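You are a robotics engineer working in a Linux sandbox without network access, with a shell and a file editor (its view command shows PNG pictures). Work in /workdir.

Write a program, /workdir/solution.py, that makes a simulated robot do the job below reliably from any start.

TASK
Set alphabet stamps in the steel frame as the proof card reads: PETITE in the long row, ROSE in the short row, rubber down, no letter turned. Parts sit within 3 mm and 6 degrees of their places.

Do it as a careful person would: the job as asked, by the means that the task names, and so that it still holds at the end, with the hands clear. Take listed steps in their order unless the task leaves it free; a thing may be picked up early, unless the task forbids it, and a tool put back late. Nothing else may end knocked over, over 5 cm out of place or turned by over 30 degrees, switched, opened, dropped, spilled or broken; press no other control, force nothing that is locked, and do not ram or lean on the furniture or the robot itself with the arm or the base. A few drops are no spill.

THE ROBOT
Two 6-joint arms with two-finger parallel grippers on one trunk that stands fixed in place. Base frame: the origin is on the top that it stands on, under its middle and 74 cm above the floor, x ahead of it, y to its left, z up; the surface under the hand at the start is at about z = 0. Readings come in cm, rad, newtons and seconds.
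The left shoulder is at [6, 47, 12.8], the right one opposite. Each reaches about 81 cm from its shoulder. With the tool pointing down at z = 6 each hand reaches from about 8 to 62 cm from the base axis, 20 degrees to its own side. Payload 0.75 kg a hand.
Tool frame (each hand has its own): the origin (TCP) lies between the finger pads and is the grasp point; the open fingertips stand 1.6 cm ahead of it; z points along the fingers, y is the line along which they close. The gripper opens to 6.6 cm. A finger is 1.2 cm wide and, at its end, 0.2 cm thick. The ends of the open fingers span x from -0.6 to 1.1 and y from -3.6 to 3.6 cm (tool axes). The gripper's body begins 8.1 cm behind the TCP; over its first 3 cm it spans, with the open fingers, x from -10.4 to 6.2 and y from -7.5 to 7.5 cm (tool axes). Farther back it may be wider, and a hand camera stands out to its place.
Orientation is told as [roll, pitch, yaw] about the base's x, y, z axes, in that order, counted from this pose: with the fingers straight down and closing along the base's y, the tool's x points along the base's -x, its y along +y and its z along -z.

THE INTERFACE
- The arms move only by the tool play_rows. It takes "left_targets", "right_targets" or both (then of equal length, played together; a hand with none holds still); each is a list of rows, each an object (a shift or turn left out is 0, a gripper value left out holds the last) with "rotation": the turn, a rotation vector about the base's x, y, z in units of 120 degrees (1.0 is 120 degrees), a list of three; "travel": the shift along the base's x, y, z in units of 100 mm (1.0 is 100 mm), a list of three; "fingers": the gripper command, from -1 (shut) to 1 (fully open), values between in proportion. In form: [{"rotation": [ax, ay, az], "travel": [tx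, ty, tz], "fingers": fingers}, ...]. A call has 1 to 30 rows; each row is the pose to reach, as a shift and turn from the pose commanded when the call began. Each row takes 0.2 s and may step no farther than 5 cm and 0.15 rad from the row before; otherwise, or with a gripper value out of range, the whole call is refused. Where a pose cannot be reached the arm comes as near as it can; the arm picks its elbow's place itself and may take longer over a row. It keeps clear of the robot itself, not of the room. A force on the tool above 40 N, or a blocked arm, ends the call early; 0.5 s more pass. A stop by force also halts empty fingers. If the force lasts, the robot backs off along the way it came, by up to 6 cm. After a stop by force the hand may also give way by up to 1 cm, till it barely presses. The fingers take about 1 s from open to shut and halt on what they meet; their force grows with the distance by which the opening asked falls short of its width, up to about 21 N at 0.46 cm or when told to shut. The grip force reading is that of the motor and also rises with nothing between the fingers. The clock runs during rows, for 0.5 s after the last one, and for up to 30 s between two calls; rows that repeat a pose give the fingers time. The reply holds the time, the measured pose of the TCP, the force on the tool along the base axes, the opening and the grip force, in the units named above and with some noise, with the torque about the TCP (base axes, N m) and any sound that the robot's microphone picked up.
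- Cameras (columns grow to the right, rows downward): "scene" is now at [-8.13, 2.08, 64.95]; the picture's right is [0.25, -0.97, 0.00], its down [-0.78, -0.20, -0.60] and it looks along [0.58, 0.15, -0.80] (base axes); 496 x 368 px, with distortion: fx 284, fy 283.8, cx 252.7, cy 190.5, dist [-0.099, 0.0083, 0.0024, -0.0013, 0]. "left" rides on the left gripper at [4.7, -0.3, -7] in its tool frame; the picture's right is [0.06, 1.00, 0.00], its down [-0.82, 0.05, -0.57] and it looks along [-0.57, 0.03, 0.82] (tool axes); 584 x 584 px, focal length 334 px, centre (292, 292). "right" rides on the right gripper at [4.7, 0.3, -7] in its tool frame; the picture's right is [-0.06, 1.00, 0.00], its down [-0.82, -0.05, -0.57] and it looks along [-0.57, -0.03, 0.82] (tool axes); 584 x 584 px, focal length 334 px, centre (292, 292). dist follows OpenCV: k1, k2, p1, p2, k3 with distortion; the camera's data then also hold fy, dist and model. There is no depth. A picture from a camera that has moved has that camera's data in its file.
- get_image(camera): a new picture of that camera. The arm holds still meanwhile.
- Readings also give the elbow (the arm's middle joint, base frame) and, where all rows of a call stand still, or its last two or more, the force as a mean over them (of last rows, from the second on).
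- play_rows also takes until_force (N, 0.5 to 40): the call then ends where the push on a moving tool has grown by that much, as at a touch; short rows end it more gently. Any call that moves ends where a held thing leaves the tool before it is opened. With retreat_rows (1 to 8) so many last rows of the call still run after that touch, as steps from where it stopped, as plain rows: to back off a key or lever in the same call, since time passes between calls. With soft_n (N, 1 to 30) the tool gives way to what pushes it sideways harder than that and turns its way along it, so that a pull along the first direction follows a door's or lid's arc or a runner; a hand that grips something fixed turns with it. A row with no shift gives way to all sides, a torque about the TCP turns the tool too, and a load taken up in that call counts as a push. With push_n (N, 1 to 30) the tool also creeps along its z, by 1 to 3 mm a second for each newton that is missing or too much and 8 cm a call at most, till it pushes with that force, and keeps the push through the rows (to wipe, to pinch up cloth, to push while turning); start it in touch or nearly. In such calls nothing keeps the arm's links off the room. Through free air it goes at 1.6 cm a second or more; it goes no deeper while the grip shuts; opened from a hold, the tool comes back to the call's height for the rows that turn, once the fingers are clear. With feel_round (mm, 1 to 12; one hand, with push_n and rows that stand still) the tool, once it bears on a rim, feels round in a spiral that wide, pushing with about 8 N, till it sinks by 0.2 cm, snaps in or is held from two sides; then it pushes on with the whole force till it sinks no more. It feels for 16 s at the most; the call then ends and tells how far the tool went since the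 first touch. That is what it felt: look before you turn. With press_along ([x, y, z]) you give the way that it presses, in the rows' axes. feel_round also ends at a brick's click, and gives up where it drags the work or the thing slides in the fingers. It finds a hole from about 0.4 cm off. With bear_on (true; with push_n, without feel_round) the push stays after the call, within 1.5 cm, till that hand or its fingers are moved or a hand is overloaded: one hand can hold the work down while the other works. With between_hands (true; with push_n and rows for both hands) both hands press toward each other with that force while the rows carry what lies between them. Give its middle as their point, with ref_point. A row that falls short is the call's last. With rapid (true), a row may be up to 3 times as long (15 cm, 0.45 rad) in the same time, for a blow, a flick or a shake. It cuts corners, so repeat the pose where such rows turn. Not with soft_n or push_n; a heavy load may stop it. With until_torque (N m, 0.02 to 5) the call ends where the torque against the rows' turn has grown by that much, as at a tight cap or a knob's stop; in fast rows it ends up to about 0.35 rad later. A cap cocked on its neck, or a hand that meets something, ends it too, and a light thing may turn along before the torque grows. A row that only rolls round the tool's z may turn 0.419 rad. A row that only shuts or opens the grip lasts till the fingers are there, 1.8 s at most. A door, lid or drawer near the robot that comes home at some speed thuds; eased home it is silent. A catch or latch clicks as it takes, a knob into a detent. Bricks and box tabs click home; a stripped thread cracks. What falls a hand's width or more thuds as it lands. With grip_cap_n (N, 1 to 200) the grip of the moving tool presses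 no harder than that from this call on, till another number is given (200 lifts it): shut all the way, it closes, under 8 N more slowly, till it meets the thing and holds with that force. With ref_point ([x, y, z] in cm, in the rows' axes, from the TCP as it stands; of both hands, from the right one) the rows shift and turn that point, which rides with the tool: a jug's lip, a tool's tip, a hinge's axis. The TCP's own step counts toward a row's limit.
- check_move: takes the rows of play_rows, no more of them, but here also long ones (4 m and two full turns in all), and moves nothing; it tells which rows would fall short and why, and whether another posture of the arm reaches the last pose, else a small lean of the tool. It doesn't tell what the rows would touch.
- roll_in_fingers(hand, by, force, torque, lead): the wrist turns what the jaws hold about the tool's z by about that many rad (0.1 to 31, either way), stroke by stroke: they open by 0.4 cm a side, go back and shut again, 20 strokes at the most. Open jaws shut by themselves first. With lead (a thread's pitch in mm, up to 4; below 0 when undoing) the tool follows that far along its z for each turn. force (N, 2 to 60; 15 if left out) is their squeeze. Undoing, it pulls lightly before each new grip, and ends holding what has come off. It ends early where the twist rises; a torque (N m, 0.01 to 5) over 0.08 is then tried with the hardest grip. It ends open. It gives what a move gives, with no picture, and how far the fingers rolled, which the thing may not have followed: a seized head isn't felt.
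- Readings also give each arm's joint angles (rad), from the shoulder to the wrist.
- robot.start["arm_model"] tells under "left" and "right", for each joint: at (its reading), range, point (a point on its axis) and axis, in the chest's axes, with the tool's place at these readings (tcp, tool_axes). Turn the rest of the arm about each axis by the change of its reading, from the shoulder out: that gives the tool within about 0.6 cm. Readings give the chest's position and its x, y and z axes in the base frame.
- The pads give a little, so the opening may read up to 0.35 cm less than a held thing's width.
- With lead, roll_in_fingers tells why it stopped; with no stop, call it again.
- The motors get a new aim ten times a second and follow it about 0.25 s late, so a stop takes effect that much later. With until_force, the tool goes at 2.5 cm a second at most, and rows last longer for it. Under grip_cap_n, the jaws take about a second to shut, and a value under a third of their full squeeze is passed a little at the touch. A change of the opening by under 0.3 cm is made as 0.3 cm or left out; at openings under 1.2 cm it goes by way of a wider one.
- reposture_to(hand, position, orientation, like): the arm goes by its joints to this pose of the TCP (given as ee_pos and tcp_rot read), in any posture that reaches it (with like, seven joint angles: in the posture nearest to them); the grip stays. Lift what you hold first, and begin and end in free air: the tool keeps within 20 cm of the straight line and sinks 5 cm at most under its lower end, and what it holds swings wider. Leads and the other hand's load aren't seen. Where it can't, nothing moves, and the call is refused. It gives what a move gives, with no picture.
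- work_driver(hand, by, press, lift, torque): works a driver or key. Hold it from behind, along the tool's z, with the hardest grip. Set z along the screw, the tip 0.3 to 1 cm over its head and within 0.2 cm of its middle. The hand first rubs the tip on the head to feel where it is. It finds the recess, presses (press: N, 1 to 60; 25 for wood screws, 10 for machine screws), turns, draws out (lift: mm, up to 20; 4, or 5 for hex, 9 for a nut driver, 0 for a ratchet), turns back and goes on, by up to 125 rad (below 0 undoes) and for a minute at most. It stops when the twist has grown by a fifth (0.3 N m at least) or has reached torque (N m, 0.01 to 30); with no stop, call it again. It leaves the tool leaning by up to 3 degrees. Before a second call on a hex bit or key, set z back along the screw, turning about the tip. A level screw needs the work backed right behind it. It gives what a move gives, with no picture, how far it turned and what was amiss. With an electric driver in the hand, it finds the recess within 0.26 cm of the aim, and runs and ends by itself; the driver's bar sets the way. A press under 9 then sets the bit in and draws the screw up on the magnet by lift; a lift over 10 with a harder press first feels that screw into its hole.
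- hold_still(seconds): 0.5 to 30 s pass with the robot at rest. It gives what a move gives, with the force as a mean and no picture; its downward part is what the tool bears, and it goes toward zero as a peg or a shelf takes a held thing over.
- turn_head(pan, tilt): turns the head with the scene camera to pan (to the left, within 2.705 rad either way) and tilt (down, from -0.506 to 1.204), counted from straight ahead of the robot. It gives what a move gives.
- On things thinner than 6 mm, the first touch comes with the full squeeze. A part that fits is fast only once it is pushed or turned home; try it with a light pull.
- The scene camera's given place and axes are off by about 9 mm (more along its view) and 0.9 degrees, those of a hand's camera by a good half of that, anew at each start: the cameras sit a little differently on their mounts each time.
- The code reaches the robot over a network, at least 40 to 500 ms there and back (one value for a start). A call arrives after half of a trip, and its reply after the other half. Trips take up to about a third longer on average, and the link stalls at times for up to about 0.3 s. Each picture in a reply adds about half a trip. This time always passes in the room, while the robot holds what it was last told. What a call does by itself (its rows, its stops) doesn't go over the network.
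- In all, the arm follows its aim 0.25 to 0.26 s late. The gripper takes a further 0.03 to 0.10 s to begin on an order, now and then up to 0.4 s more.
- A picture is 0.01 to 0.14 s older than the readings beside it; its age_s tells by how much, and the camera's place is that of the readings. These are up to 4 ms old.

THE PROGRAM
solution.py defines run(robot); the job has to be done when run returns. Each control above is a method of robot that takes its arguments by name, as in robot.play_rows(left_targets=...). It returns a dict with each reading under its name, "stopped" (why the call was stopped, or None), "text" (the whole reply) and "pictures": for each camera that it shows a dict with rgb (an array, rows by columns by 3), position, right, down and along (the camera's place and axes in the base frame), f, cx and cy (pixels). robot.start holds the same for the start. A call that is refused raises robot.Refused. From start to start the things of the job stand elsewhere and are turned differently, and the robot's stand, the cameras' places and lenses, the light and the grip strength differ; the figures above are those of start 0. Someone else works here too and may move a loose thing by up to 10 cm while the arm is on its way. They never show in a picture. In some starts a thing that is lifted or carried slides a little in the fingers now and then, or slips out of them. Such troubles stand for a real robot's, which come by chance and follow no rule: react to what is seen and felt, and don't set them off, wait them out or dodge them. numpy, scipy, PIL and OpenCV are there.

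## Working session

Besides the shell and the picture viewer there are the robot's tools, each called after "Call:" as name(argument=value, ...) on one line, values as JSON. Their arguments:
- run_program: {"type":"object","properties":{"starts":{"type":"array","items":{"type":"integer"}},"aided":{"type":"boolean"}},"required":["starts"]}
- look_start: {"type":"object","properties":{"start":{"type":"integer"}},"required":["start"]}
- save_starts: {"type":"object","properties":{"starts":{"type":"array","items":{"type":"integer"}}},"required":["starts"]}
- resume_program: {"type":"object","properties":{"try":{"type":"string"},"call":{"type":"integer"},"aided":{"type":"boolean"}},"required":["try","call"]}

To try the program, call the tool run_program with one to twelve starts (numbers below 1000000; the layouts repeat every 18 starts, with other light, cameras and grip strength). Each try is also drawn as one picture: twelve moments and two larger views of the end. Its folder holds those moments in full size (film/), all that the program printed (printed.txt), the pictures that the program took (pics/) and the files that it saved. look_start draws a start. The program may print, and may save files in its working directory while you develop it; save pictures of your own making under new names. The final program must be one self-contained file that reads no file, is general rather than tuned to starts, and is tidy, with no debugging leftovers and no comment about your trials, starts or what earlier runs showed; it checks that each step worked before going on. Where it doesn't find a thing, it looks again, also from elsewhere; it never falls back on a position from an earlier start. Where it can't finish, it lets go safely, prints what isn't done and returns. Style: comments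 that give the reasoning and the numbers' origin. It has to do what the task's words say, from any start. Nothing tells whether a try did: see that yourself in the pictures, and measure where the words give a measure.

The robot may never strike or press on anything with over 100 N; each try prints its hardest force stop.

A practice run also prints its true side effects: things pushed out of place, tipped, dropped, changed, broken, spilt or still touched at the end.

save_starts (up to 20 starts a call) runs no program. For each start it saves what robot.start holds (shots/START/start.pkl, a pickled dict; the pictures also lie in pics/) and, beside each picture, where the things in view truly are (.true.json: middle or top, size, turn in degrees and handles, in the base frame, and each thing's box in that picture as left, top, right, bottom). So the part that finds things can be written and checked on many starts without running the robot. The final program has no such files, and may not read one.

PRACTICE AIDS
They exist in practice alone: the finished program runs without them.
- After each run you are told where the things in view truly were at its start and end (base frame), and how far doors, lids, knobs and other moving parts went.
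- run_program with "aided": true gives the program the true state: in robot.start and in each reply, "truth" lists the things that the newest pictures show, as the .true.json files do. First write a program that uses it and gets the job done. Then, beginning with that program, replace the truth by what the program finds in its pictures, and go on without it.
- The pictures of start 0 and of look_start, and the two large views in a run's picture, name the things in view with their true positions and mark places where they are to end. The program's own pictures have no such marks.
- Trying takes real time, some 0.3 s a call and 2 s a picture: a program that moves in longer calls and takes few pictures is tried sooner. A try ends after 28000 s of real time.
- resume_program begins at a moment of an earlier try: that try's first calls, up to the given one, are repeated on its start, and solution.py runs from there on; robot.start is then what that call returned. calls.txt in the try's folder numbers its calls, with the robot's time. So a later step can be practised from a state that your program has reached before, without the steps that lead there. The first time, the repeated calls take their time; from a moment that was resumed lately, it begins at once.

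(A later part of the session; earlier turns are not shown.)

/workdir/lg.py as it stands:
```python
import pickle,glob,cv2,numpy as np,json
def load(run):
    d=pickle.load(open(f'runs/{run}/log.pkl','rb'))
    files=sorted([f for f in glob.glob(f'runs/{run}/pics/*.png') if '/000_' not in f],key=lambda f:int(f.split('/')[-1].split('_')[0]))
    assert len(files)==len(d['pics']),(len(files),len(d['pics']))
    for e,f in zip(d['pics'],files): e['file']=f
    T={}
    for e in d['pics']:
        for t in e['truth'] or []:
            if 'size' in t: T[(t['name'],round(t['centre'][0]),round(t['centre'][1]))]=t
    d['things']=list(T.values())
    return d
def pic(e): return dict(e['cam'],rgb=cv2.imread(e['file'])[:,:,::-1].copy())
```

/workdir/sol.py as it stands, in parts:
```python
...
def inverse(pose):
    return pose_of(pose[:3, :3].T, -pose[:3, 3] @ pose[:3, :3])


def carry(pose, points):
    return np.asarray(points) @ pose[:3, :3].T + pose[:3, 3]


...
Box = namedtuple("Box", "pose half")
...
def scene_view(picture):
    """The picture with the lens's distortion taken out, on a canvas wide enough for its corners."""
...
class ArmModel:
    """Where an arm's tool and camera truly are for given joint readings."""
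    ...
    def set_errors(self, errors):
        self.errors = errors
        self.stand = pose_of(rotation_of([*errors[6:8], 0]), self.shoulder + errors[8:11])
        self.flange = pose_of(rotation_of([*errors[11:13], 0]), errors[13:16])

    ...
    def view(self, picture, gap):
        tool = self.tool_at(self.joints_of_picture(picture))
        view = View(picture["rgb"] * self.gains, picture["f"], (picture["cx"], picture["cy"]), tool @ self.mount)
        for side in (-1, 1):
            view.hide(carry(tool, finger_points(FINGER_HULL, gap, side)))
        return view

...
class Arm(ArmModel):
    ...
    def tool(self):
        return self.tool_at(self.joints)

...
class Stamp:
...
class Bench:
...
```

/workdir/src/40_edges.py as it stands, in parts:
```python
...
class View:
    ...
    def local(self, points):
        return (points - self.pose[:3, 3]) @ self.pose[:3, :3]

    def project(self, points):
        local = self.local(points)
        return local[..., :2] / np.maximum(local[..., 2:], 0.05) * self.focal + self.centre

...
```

```bash
cd /workdir && cat > ev.sh <<'E'
#!/bin/bash
# events of a run, repeated lines folded
for r in "$@"; do echo "== $r"; grep -v '^[0-9]*   ' runs/$r/log.txt | grep -v MAP | cut -c1-${W:-170} | awk '{k=$0; sub(/^[0-9]+ /,"",k); c[k]++; if(c[k]<=2) print}' ; done
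E
chmod +x ev.sh; ./ev.sh 012_start0 012_start3 012_start7 | head -150
```

```text
== 012_start0
4 OVERVIEW
53 OVERVIEW
55 INSPECT None(36.9,-17.5,1.1|-8|89)
58 INSPECT None(36.9,-17.5,1.1|-8|89)
61 PICK P(42.4,41.5,3.4|-107|0) left pitch 0 lean 0
75 INSERT P left [-6.5  3.5] turn -0 cam +1
92 PICK E(32.1,-7.7,3.0|56|0) left pitch 28 lean 28
107 INSERT E left [-3.9  3.5] turn 0 cam +1
120 PICK T(30.2,55.1,3.0|-167|0) left pitch 0 lean 1
133 INSERT T left [-1.3  3.5] turn 0 cam +1
146 PICK I(47.2,4.5,2.8|111|0) left pitch 15 lean 15
160 INSERT I left [1.3 3.5] turn 0 cam -1
185 PICK I(32.7,21.2,4.1|-89|1) left pitch 15 lean 17
198 INSERT I left [1.3 3.5] turn 0 cam -1
211 PICK T(30.4,34.7,2.9|-176|0) left pitch 0 lean 1
224 INSERT T left [3.9 3.5] turn 0 cam +1
237 PICK E(42.9,-8.0,2.8|85|0) right pitch 0 lean 0
255 SETDOWN [14.  -6.   2.3] lean 0
262 PICK E(14.0,-5.9,2.1|22|0) left pitch 0 lean 0
278 INSERT E left [6.5 3.5] turn -0 cam +1
291 PICK R(23.0,50.5,3.0|-65|0) left pitch 0 lean 0
304 INSERT R left [-3.9 -2.3] turn -0 cam +1
317 PICK O(20.8,0.8,2.9|151|0) left pitch 0 lean 0
330 INSERT O left [-1.3 -2.3] turn -0 cam +1
343 PICK S(35.8,43.5,2.9|-123|0) left pitch 15 lean 15
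356 INSERT S left [ 1.3 -2.3] turn -0 cam +1
369 PICK S(26.9,20.9,4.5|-90|0) left pitch 0 lean 0
383 INSERT S left [ 1.3 -2.3] turn -0 cam -1
396 SEARCH_TABLE
399 FRAME moved [-0.   -0.   -3.14 -0.33  0.06  0.05]
438 PICK P(32.7,28.6,4.3|-90|1) left pitch 0 lean 1
460 TROUBLE Trouble the frame was not where it had been ['deliver', 'sight_frame']
467 TROUBLE Trouble the frame was not where it had been ['deliver', 'sight_frame']
548 FRAME moved [-0.01  0.04 -0.    1.4  -0.02 -0.09]
548 INSERT P left [-6.5  3.5] turn -0 cam +1
554 TROUBLE Trouble the stamp has moved in the fingers ['deliver', 'insert', 'goes_in', 'foot', 'check_grip']
561 FRAME moved [ 0.01 -0.03 -0.01 -1.45  0.08  0.08]
883 cpu 86 clock 1289.5
== 012_start3
4 OVERVIEW
51 OVERVIEW
53 FRAME moved [ 0.    0.   -0.   -0.3   0.12 -0.  ]
53 FRAME moved [ 0.    0.    0.    0.3  -0.12  0.  ]
53 INSPECT None(18.3,21.8,1.1|33|91)
56 INSPECT None(18.3,21.8,1.1|33|91)
59 INSPECT None(17.2,-15.9,1.1|69|90)
63 INSPECT None(17.2,-15.9,1.1|69|90)
66 PICK P(36.4,31.0,2.8|-62|0) left pitch 0 lean 1
80 INSERT P left [-6.5  3.5] turn 0 cam -1
115 PICK E(31.9,-15.3,2.7|112|0) right pitch 0 lean 1
129 SETDOWN [16.  -2.   2.3] lean 1
136 PICK E(16.0,-1.9,2.4|0|0) left pitch 0 lean 1
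152 INSERT E left [-3.9  3.5] turn 0 cam +1
181 PICK T(43.3,42.3,3.0|-116|0) left pitch 0 lean 0
196 INSERT T left [-1.3  3.5] turn 0 cam +1
221 PICK I(44.0,-5.1,2.9|-108|0) right pitch 28 lean 28
235 INSERT I right [1.3 3.5] turn 0 cam +1
248 PICK T(47.3,36.9,2.7|-161|0) left pitch 0 lean 0
262 INSERT T left [3.9 3.5] turn 0 cam +1
279 PICK E(42.8,-10.7,3.0|-47|0) right pitch 15 lean 15
295 INSERT E right [6.5 3.5] turn 0 cam +1
308 PICK R(23.8,43.6,2.9|-99|0) left pitch 0 lean 0
322 INSERT R left [-3.9 -2.3] turn 0 cam +1
339 PICK O(17.3,-15.9,1.1|74|90) right pitch 50 lean 40
342 TEXT right hand out of reach, approached as far as the arm can: row 24 (row 24: the arm would meet the robot's body; short by 2.9 cm and 0.105 rad)
342 TROUBLE Trouble the arm fell short ['fetch', 'pick', 'approach', 'travel', 'route', 'follow']
344 PICK O(17.3,-15.9,1.1|74|90) right pitch 50 lean 40
346 TEXT right hand out of reach, approached as far as the arm can: row 1 (row 1: the arm would meet the robot's body; short by 1.9 cm and 0.07 rad)
346 TROUBLE Trouble the arm fell short ['fetch', 'pick', 'approach', 'travel', 'route', 'follow']
347 TEXT right hand out of reach, approached as far as the arm can: row 1 (row 1: joint 5 at its end (1 is at the shoulder); short by 0.5 cm and 0.0 rad)
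350 TEXT right hand out of reach, approached as far as the arm can: row 1 (row 1: the arm would meet the robot's body; short by 2.2 cm and 0.07 rad)
351 TEXT right hand out of reach, approached as far as the arm can: row 1 (row 1: joint 5 at its end (1 is at the shoulder); short by 0.9 cm and 0.0 rad)
354 TEXT right hand out of reach, approached as far as the arm can: row 1 (row 1: the arm would meet the robot's body; short by 2.3 cm and 0.07 rad)
355 TEXT right hand out of reach, approached as far as the arm can: row 1 (row 1: joint 5 at its end (1 is at the shoulder); short by 0.8 cm and 0.0 rad)
358 TEXT right hand out of reach, approached as far as the arm can: row 1 (row 1: the arm would meet the robot's body; short by 2.1 cm and 0.07 rad)
359 TEXT right hand out of reach, approached as far as the arm can: row 1 (row 1: joint 5 at its end (1 is at the shoulder); short by 0.8 cm and 0.0 rad)
362 TEXT right hand out of reach, approached as far as the arm can: row 1 (row 1: the arm would meet the robot's body; short by 2.1 cm and 0.07 rad)
367 TEXT right hand out of reach, approached as far as the arm can: row 1 (row 1: joint 5 at its end (1 is at the shoulder); short by 0.9 cm and 0.0 rad)
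370 TEXT right hand out of reach, approached as far as the arm can: row 1 (row 1: the arm would meet the robot's body; short by 2.4 cm and 0.07 rad)
374 TEXT right hand out of reach, approached as far as the arm can: row 1 (row 1: the arm would meet the robot's body; short by 2.3 cm and 0.07 rad)
386 TEXT right hand out of reach, approached as far as the arm can: row 1 (row 1: the arm would meet the robot's body; short by 2.2 cm and 0.07 rad)
406 TEXT right hand out of reach, approached as far as the arm can: row 1 (row 1: the arm would meet the robot's body; short by 2.2 cm and 0.052 rad)
410 TEXT right hand out of reach, approached as far as the arm can: row 1 (row 1: the arm would meet the robot's body; short by 2.3 cm and 0.052 rad)
414 TEXT right hand out of reach, approached as far as the arm can: row 1 (row 1: the arm would meet the robot's body; short by 2.2 cm and 0.052 rad)
426 TEXT right hand out of reach, approached as far as the arm can: row 1 (row 1: the arm would meet the robot's body; short by 2.4 cm and 0.07 rad)
430 TEXT right hand out of reach, approached as far as the arm can: row 1 (row 1: the arm would meet the robot's body; short by 2.3 cm and 0.052 rad)
466 TEXT right hand out of reach, approached as far as the arm can: row 1 (row 1: the arm would meet the robot's body; short by 2.1 cm and 0.052 rad)
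470 TEXT right hand out of reach, approached as far as the arm can: row 1 (row 1: the arm would meet the robot's body; short by 2.0 cm and 0.052 rad)
478 TEXT right hand out of reach, approached as far as the arm can: row 1 (row 1: the arm would meet the robot's body; short by 2.1 cm and 0.052 rad)
510 TEXT right hand out of reach, approached as far as the arm can: row 1 (row 1: the arm would meet the robot's body; short by 2.0 cm and 0.052 rad)
514 TEXT right hand out of reach, approached as far as the arm can: row 1 (row 1: the arm would meet the robot's body; short by 3.0 cm and 0.07 rad)
530 TEXT right hand out of reach, approached as far as the arm can: row 1 (row 1: the arm would meet the robot's body; short by 2.8 cm and 0.07 rad)
534 TEXT right hand out of reach, approached as far as the arm can: row 1 (row 1: the arm would meet the robot's body; short by 2.9 cm and 0.07 rad)
538 TEXT right hand out of reach, approached as far as the arm can: row 1 (row 1: the arm would meet the robot's body; short by 2.9 cm and 0.07 rad)
542 TEXT right hand out of reach, approached as far as the arm can: row 1 (row 1: the arm would meet the robot's body; short by 2.8 cm and 0.07 rad)
550 TEXT right hand out of reach, approached as far as the arm can: row 1 (row 1: the arm would meet the robot's body; short by 3.0 cm and 0.07 rad)
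570 TEXT right hand out of reach, approached as far as the arm can: row 1 (row 1: the arm would meet the robot's body; short by 2.7 cm and 0.07 rad)
578 TEXT right hand out of reach, approached as far as the arm can: row 1 (row 1: the arm would meet the robot's body; short by 2.7 cm and 0.07 rad)
594 TEXT right hand out of reach, approached as far as the arm can: row 1 (row 1: the arm would meet the robot's body; short by 2.4 cm and 0.052 rad)
602 TEXT right hand out of reach, approached as far as the arm can: row 1 (row 1: the arm would meet the robot's body; short by 2.6 cm and 0.07 rad)
614 cpu 50 clock 770.7
== 012_start7
4 OVERVIEW
57 OVERVIEW
59 INSPECT None(17.0,36.4,1.1|128|90)
62 INSPECT None(17.0,36.4,1.1|128|90)
65 PICK P(35.7,38.9,2.7|176|0) left pitch 0 lean 0
78 INSERT P left [-6.5  3.5] turn -0 cam +1
91 PICK E(34.0,-7.6,2.7|-178|0) right pitch 0 lean 1
108 SETDOWN [16.   2.   2.3] lean 0
115 PICK E(16.0,2.1,2.3|22|0) left pitch 0 lean 0
131 INSERT E left [-3.9  3.5] turn -0 cam +1
144 PICK T(35.7,43.8,2.9|90|0) left pitch 0 lean 0
159 INSERT T left [-1.3  3.5] turn -0 cam +1
172 PICK I(38.4,-0.1,2.9|-164|0) left pitch 15 lean 15
187 TROUBLE Trouble the planned place no longer fits ['deliver']
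191 INSERT I left [1.3 3.5] turn -0 cam -1
204 PICK E(31.4,-11.9,2.9|125|0) right pitch 28 lean 28
221 INSERT E right [6.5 3.5] turn -0 cam -1
234 PICK R(27.3,49.2,2.8|119|0) left pitch 0 lean 0
249 INSERT R left [-3.9 -2.3] turn -0 cam +1
262 PICK O(16.4,-7.8,2.1|-130|0) left pitch 0 lean 0
275 INSERT O left [-1.3 -2.3] turn -0 cam +1
292 PICK S(46.1,36.3,2.8|-126|0) left pitch 0 lean 0
305 INSERT S left [ 1.3 -2.3] turn -0 cam +1
318 PICK E(46.1,-6.6,2.9|133|0) left pitch 28 lean 28
336 SETDOWN [16.   2.   2.3] lean 28
343 PICK E(16.0,1.9,2.3|0|0) left pitch 0 lean 1
357 INSERT E left [ 3.9 -2.3] turn -0 cam +1
370 SEARCH_TABLE
377 FRAME moved [-0.   -0.    0.   -0.53 -0.17  0.02]
422 PICK P(32.4,23.8,3.8|-89|1) left pitch 15 lean 16
436 FRAME moved [ 0.01 -0.   -0.    0.54  0.2   0.01]
436 INSERT P left [-6.5  3.5] turn 0 cam +1
449 PICK E(33.1,11.1,3.3|-89|2) left pitch 0 lean 3
463 INSERT E left [6.5 3.5] turn -0 cam -1
476 SEARCH_TABLE
483 FRAME moved [ 0.   -0.    0.   -0.59 -0.08  0.03]
498 TEXT right hand out of reach, approached as far as the arm can: row 4 (row 4: the arm would meet the robot's body; short by 1.7 cm and 0.07 rad)
499 TROUBLE Refused row 1 steps farther than a row can; nothing moved ['search_table', 'look_round', 'sweep', 'travel', 'route', 'follow', 'play', 'f', 'call', '_answer']
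500 TROUBLE Refused row 1 steps farther than a row can; nothing moved ['search_table', 'overview', 'scene', 'make_way', 'park', 'route', 'follow', 'play', 'f', 'call', '_
501 TROUBLE Refused row 1 steps farther than a row can; nothing moved ['search_table', 'overview', 'scene', 'make_way', 'park', 'route', 'follow', 'play', 'f', 'call', '_
557 cpu 29 clock 661.6
```

```bash
cd /workdir && sed -n '/^66 PICK/,/^221 PICK/p' runs/012_start3/log.txt | cut -c1-130 | head -70; grep -h "left [A-Z]" runs/012_start*/log.txt | cut -c1-100; grep -h "read" runs/012_start*/log.txt
```

```text
66 PICK P(36.4,31.0,2.8|-62|0) left pitch 0 lean 1
77   grip [-0.01  0.28  0.15] [0.41 0.35 0.23] 2.09
80   grip [ 0.19 -0.04  0.52] [ 0.14 -0.05 -0.15] 2.09
80 INSERT P left [-6.5  3.5] turn 0 cam -1
82     foot [-0.16  1.19 35.6 ] rot [ 0.1 -0.2 -0.1] sh 0.97 n 198 F [1.6, -0.4, 1.7]
84     foot [ 0.29  1.65 21.6 ] rot [ 0.2 -0.2 -0.1] sh 0.97 n 202 F [0.7, 0.3, 1.8]
86     foot [-0.49  0.47 31.5 ] rot [-0.2  0.3  0. ] sh 0.97 n 201 F [0.0, 0.9, -4.1]
88     foot [ 1.26  1.36 21.07] rot [ 0.1 -0.3  0. ] sh 0.99 n 208 F [1.8, -0.6, 2.5]
90     foot [-1.15  0.44 31.96] rot [0.1 0.2 0.1] sh 0.98 n 199 F [0.9, 0.0, -3.1]
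92     foot [ 1.3   1.03 20.98] rot [0.1 0.  0.1] sh 0.98 n 205 F [1.2, 0.4, 2.5]
94     foot [ 1.59  1.8  14.62] rot [ 0.3 -0.1 -0.2] sh 0.98 n 202 F [2.3, 0.4, 11.4]
96     foot [-0.69 -0.52 30.8 ] rot [-0.2  0.3  0.1] sh 0.98 n 199 F [-0.5, 0.8, -4.2]
98     foot [-0.37  1.47 21.09] rot [ 0.1 -0.2 -0. ] sh 0.99 n 201 F [0.6, -0.2, 2.5]
100     foot [-0.69  0.73 31.35] rot [-0.  -0.   0.1] sh 0.98 n 202 F [0.6, 0.5, -2.5]
102     foot [ 1.15  2.38 21.03] rot [ 0.1 -0.2  0. ] sh 0.97 n 203 F [0.6, -0.9, 2.6]
104     foot [-0.1   0.9  31.64] rot [0.1 0.  0.1] sh 0.97 n 202 F [0.7, 1.2, -4.1]
106     foot [ 0.88  0.06 20.36] rot [ 0.2 -0.1  0.1] sh 0.98 n 206 F [0.7, -0.3, 2.8]
108     foot [ 0.19  0.06 11.14] rot [0.4 0.  0. ] sh 0.98 n 197 F [0.0, 0.2, 3.0]
110     foot [0.15 0.46 4.45] rot [ 0.3  0.1 -0.1] sh 0.96 n 187 F [-0.1, -0.4, 1.7]
111   release [ 0.1 -0.2 -0.2] [-0.47  0.22  0.14]
115   left P(33.4,18.4,3.6|-89|0) off [ 0.13 -0.05 -0.43] set
115 PICK E(31.9,-15.3,2.7|112|0) right pitch 0 lean 1
126   grip [ 0.05 -0.13  0.19] [ 0.7  -0.74 -0.93] 2.11
129   grip [0.15 0.81 0.09] [-0.43 -0.06  0.81] 2.11
129 SETDOWN [16.  -2.   2.3] lean 1
132   release [ 0.2  0.  -0.1] [ 0.52  0.28 -0.2 ]
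136   left E(16.0,-1.9,2.4|0|0) off [-0.39  0.82  1.19] LOOSE
136 PICK E(16.0,-1.9,2.4|0|0) left pitch 0 lean 1
148   grip [ 0.    0.32 -0.24] [-0.82 -0.33  0.5 ] 2.11
152   grip [ 0.18 -0.63  0.45] [ 0.47 -0.11 -0.8 ] 2.11
152 INSERT E left [-3.9  3.5] turn 0 cam +1
154     foot [ 1.35 -0.03 34.86] rot [ 0.1 -0.1 -0.1] sh 0.97 n 204 F [-0.2, -1.2, 2.1]
156     foot [ 1.43  1.16 20.66] rot [ 0.3 -0.3 -0.4] sh 0.93 n 172 F [0.7, -0.4, 2.1]
158     foot [ 0.   -0.03 31.19] rot [-0.2  0.3 -0.1] sh 0.95 n 193 F [0.0, 0.8, -3.9]
160     foot [ 1.29  0.53 21.12] rot [ 0.2 -0.3 -0. ] sh 0.92 n 169 F [0.3, -0.5, 2.3]
162     foot [ 1.4   1.26 14.38] rot [ 0.3 -0.4 -0. ] sh 0.89 n 154 F [0.3, 1.0, 12.0]
164     foot [ 1.51  1.82 14.13] rot [ 0.7 -0.6 -0. ] sh 0.88 n 150 F [-2.4, 3.6, 15.5]
166     foot [ 0.35  0.24 31.3 ] rot [ 0.  -0.1  0. ] sh 0.95 n 194 F [-0.2, 0.0, -3.2]
168     foot [ 1.51  1.69 21.33] rot [ 0.3 -0.2  0. ] sh 0.91 n 169 F [1.2, -0.2, 2.8]
170     foot [ 0.48 -0.16 31.54] rot [ 0.  -0.2  0.1] sh 0.95 n 194 F [-0.5, -0.6, -4.3]
172     foot [-0.02  0.6  21.41] rot [ 0.2 -0.4 -0. ] sh 0.94 n 177 F [-0.1, -1.1, 2.3]
174     foot [ 0.1   0.85 11.41] rot [ 0.2 -0.3  0. ] sh 0.92 n 153 F [0.6, -0.5, 1.4]
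176     foot [0.41 0.69 5.23] rot [ 0.1 -0.3  0. ] sh 0.90 n 137 F [0.0, -1.0, 2.8]
177   release [-0.3 -0.1 -0.1] [-0.19  0.3   0.01]
181   left E(33.4,15.9,3.6|-89|0) off [0. 0. 0.] set
181 PICK T(43.3,42.3,3.0|-116|0) left pitch 0 lean 0
193   grip [ 0.03  0.01 -0.11] [-0.36  1.18 -0.1 ] 2.11
196   grip [ 0.02 -0.19  0.03] [-0.03  0.   -0.  ] 2.11
196 INSERT T left [-1.3  3.5] turn 0 cam +1
198     foot [ 0.17  1.11 34.96] rot [ 0.1 -0.1  0.2] sh 0.94 n 204 F [1.0, -0.6, 2.0]
200     foot [ 0.99  2.01 21.45] rot [ 0.2 -0.1  0.2] sh 0.89 n 174 F [1.7, -0.1, 2.3]
202     foot [-0.02  0.72 31.13] rot [-0.1 -0.   0.1] sh 0.93 n 196 F [0.3, 0.9, -3.5]
204     foot [ 1.06  1.75 21.43] rot [ 0.3 -0.2 -0. ] sh 0.90 n 176 F [0.1, -0.5, 2.1]
206     foot [-0.12  0.02 31.54] rot [-0.1 -0.1 -0. ] sh 0.93 n 194 F [0.7, 0.1, -4.2]
208     foot [ 1.4   1.69 21.54] rot [ 0.2 -0.1 -0. ] sh 0.90 n 178 F [1.1, 0.4, 2.1]
210     foot [ 0.16  0.28 30.95] rot [-0.1  0.  -0. ] sh 0.92 n 194 F [0.1, 0.1, -4.7]
212     foot [ 0.05  0.63 21.15] rot [ 0.1 -0.  -0. ] sh 0.89 n 179 F [1.1, -1.7, 2.8]
214     foot [-0.05  0.34 10.77] rot [-0.   0.1 -0. ] sh 0.86 n 156 F [-0.1, -0.3, 2.5]
216     foot [0.29 0.47 4.65] rot [ 0.2 -0.2 -0.1] sh 0.86 n 146 F [-0.5, -0.9, 2.8]
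217   release [-0.2 -0.2  0. ] [0.29 0.81 0.75]
221   left T(33.5,13.1,3.8|-90|1) off [ 0.65 -1.32  1.44] set
221 PICK I(44.0,-5.1,2.9|-108|0) right pitch 28 lean 28
92   left P(32.7,28.7,3.6|-90|1) off [ 0.27  0.99 -0.06] set
120   left E(32.7,26.0,3.6|-90|0) off [0. 0. 0.] set
146   left T(32.7,23.5,3.6|-90|1) off [-0.19  0.9  -0.14] set
185   left I(32.7,21.2,4.1|-89|1) off [-0.66  3.99  5.19] LOOSE
211   left I(32.8,20.8,3.7|-89|0) off [ 0.19 -0.02  1.01] set
237   left T(32.8,18.0,3.8|-89|2) off [ 1.15 -1.4   1.91] set
262   left E(14.0,-5.9,2.1|22|0) off [-0.35  0.57 -1.77] LOOSE
291   left E(32.7,15.6,3.6|-90|0) off [0. 0. 0.] set
317   left R(26.9,26.0,3.7|-89|1) off [-0.24  0.41  0.43] set
343   left O(26.9,23.4,3.6|-90|0) off [0. 0. 0.] set
369   left S(26.9,20.9,4.5|-90|0) off [-0.14  0.19  8.25] LOOSE
396   left S(26.9,20.8,3.7|-90|1) off [-0.34  0.04  0.2 ] set
81   left P(33.3,23.7,3.9|-91|1) off [0.95 1.28 1.22] set
109   left E(16.1,1.9,2.3|0|0) off [ 0.79 -0.56 -0.24] LOOSE
140   left E(33.2,21.0,3.7|-91|0) off [0. 0. 0.] set
168   left T(33.2,18.4,3.7|-91|0) off [0. 0. 0.] set
199   left I(16.2,2.1,2.4|0|0) off [2.19 0.73 0.76] LOOSE
232   left I(33.1,15.8,3.7|-91|2) off [-0.41  0.01 -0.12] set
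260   left T(33.0,13.2,3.7|-91|1) off [0.25 0.09 0.04] set
287   left E(33.0,10.6,3.7|-91|0) off [0. 0. 0.] set
314   left R(27.4,21.0,3.7|-91|1) off [-0.36 -0.37 -0.71] set
353   left O(27.4,18.5,3.8|-91|0) off [0. 0. 0.] set
383   left S(27.3,15.9,3.7|-91|0) off [0. 0. 0.] set
406   left E(16.0,2.1,2.5|0|0) off [-0.02  0.76  1.67] LOOSE
443   left E(27.3,13.3,3.7|-91|0) off [0. 0. 0.] set
115   left P(33.4,18.4,3.6|-89|0) off [ 0.13 -0.05 -0.43] set
136   left E(16.0,-1.9,2.4|0|0) off [-0.39  0.82  1.19] LOOSE
181   left E(33.4,15.9,3.6|-89|0) off [0. 0. 0.] set
221   left T(33.5,13.1,3.8|-90|1) off [ 0.65 -1.32  1.44] set
248   left I(33.4,10.8,3.7|-89|0) off [0. 0. 0.] set
279   left T(33.5,7.9,3.8|-90|2) off [ 0.93 -1.61  1.54] set
308   left E(33.4,5.6,3.7|-90|0) off [0. 0. 0.] set
339   left R(27.6,15.7,3.8|-89|1) off [ 0.41 -1.45  1.66] set
91   left P(32.3,23.8,3.7|-89|1) off [ 0.45 -0.32  0.44] set
115   left E(16.0,2.1,2.3|22|0) off [ 0.4   1.15 -0.12] LOOSE
144   left E(32.3,21.2,3.7|-89|0) off [0. 0. 0.] set
172   left T(32.4,18.5,3.8|-89|0) off [ 0.75 -0.67  0.63] set
204   left I(32.6,16.1,3.8|-88|3) off [1.15 1.16 1.56] set
234   left E(32.5,10.8,3.6|-88|1) off [ 0.44  0.51 -0.99] set
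262   left R(26.5,21.2,3.7|-89|0) off [0.05 0.86 0.58] set
292   left O(26.5,18.5,3.7|-89|0) off [0. 0. 0.] set
318   left S(26.6,15.9,3.7|-88|0) off [-0.22 -0.59  0.97] set
343   left E(16.0,1.9,2.3|0|0) off [ 0.05 -0.62  0.3 ] LOOSE
370   left E(26.6,13.3,3.7|-89|0) off [0. 0. 0.] set
449   left P(32.3,23.8,3.9|-88|0) off [0.27 0.83 2.07] set
476   left E(32.5,10.7,3.6|-89|1) off [-0.26 -1.08 -0.79] set
58   read None(36.9,-17.5,1.1|-8|89) 8.2
61   read None(36.9,-17.5,1.1|-8|89) 8.2
56   read None(18.3,21.8,1.1|33|91) 9.9
59   read None(18.3,21.8,1.1|33|91) 9.9
63   read None(17.2,-15.9,1.1|69|90) 9.6
66   read O(17.3,-15.9,1.1|74|90) 17.2
62   read None(17.0,36.4,1.1|128|90) 10.4
65   read None(17.0,36.4,1.1|128|90) 10.4
```

```bash
cd /workdir && export OMP_NUM_THREADS=1 OPENBLAS_NUM_THREADS=1 && cat >> lg.py <<'E'
def state(e):
    import sol
    b=sol.Bench(); B=e['bench']; b.frame,b.card,b.board=B['frame'],B['card'],B['board']; b.clutter=[sol.Box(*x) for x in B['clutter']]; b.stamps=[sol.Stamp(*x) for x in B['stamps']]
    if e['h']=='scene': return None,b,sol.scene_view(pic(e))
    a=sol.ArmModel(e['h']); A=e['arm']; a.mount,a.gains,a.grip=A['mount'],A['gains'],A['grip']; a.set_errors(A['errors'])
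    v=a.view(pic(e),e['gap']); a.tool=v.pose@sol.inverse(a.mount)
    return a,b,v
def at(run,n):
    d=load(run); return min(d['pics'],key=lambda e:abs(e['n']-n))
def draw(im,v,pose,half,col=(0,255,255),s=1):
    import sol,itertools
    C=np.array(list(itertools.product((-1,1),repeat=3))); P=sol.carry(pose,C*half)
    if v.local(P)[:,2].min()<1: return
    p=(v.project(P)+.5)*s-.5
    for i in range(8):
        for j in range(i):
            if np.abs(C[i]-C[j]).sum()==2: cv2.line(im,tuple((p[i]*16).astype(int).tolist()),tuple((p[j]*16).astype(int).tolist()),col,1,cv2.LINE_AA,4)
def mont(ims,cols,out='v/a.png',sc=1):
    H=max(i.shape[0] for i in ims);W=max(i.shape[1] for i in ims)
    ims=[cv2.copyMakeBorder(i,0,H-i.shape[0],0,W-i.shape[1],0) for i in ims]
    while len(ims)%cols: ims.append(np.zeros_like(ims[0]))
    cv2.imwrite(out,cv2.resize(np.vstack([np.hstack(ims[i:i+cols]) for i in range(0,len(ims),cols)]),None,fx=sc,fy=sc,interpolation=cv2.INTER_AREA))
E
cat > sh.py <<'E'
# usage: sh.py cols scale run:n,n ...   pictures with the believed stamps drawn in
import sys,lg,cv2,sol
ims=[]
for a in sys.argv[3:]:
    run,ns=a.split(':'); d=lg.load(run)
    for n in ns.split(','):
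        for e in ([min(d['pics'],key=lambda e:abs(e['n']-int(n)))] if n.isdigit() else [e for e in d['pics'] if n in e['by']]):
            arm,b,v=lg.state(e); im=cv2.imread(e['file'])
            if arm:
                for s in b.stamps: lg.draw(im,v,s.pose,sol.STAMP_HALF)
                if arm.grip is not None: lg.draw(im,v,arm.tool@arm.grip,sol.STAMP_HALF,(0,0,255))
            cv2.putText(im,run+' %d'%e['n'],(5,im.shape[0]-8),0,0.6,(0,255,255),1); ims.append(im)
lg.mont(ims,int(sys.argv[1]),sc=float(sys.argv[2]))
E
python3 sh.py 4 0.65 012_start0:inspect 012_start3:inspect 012_start7:inspect
```

```text
(no output)
```

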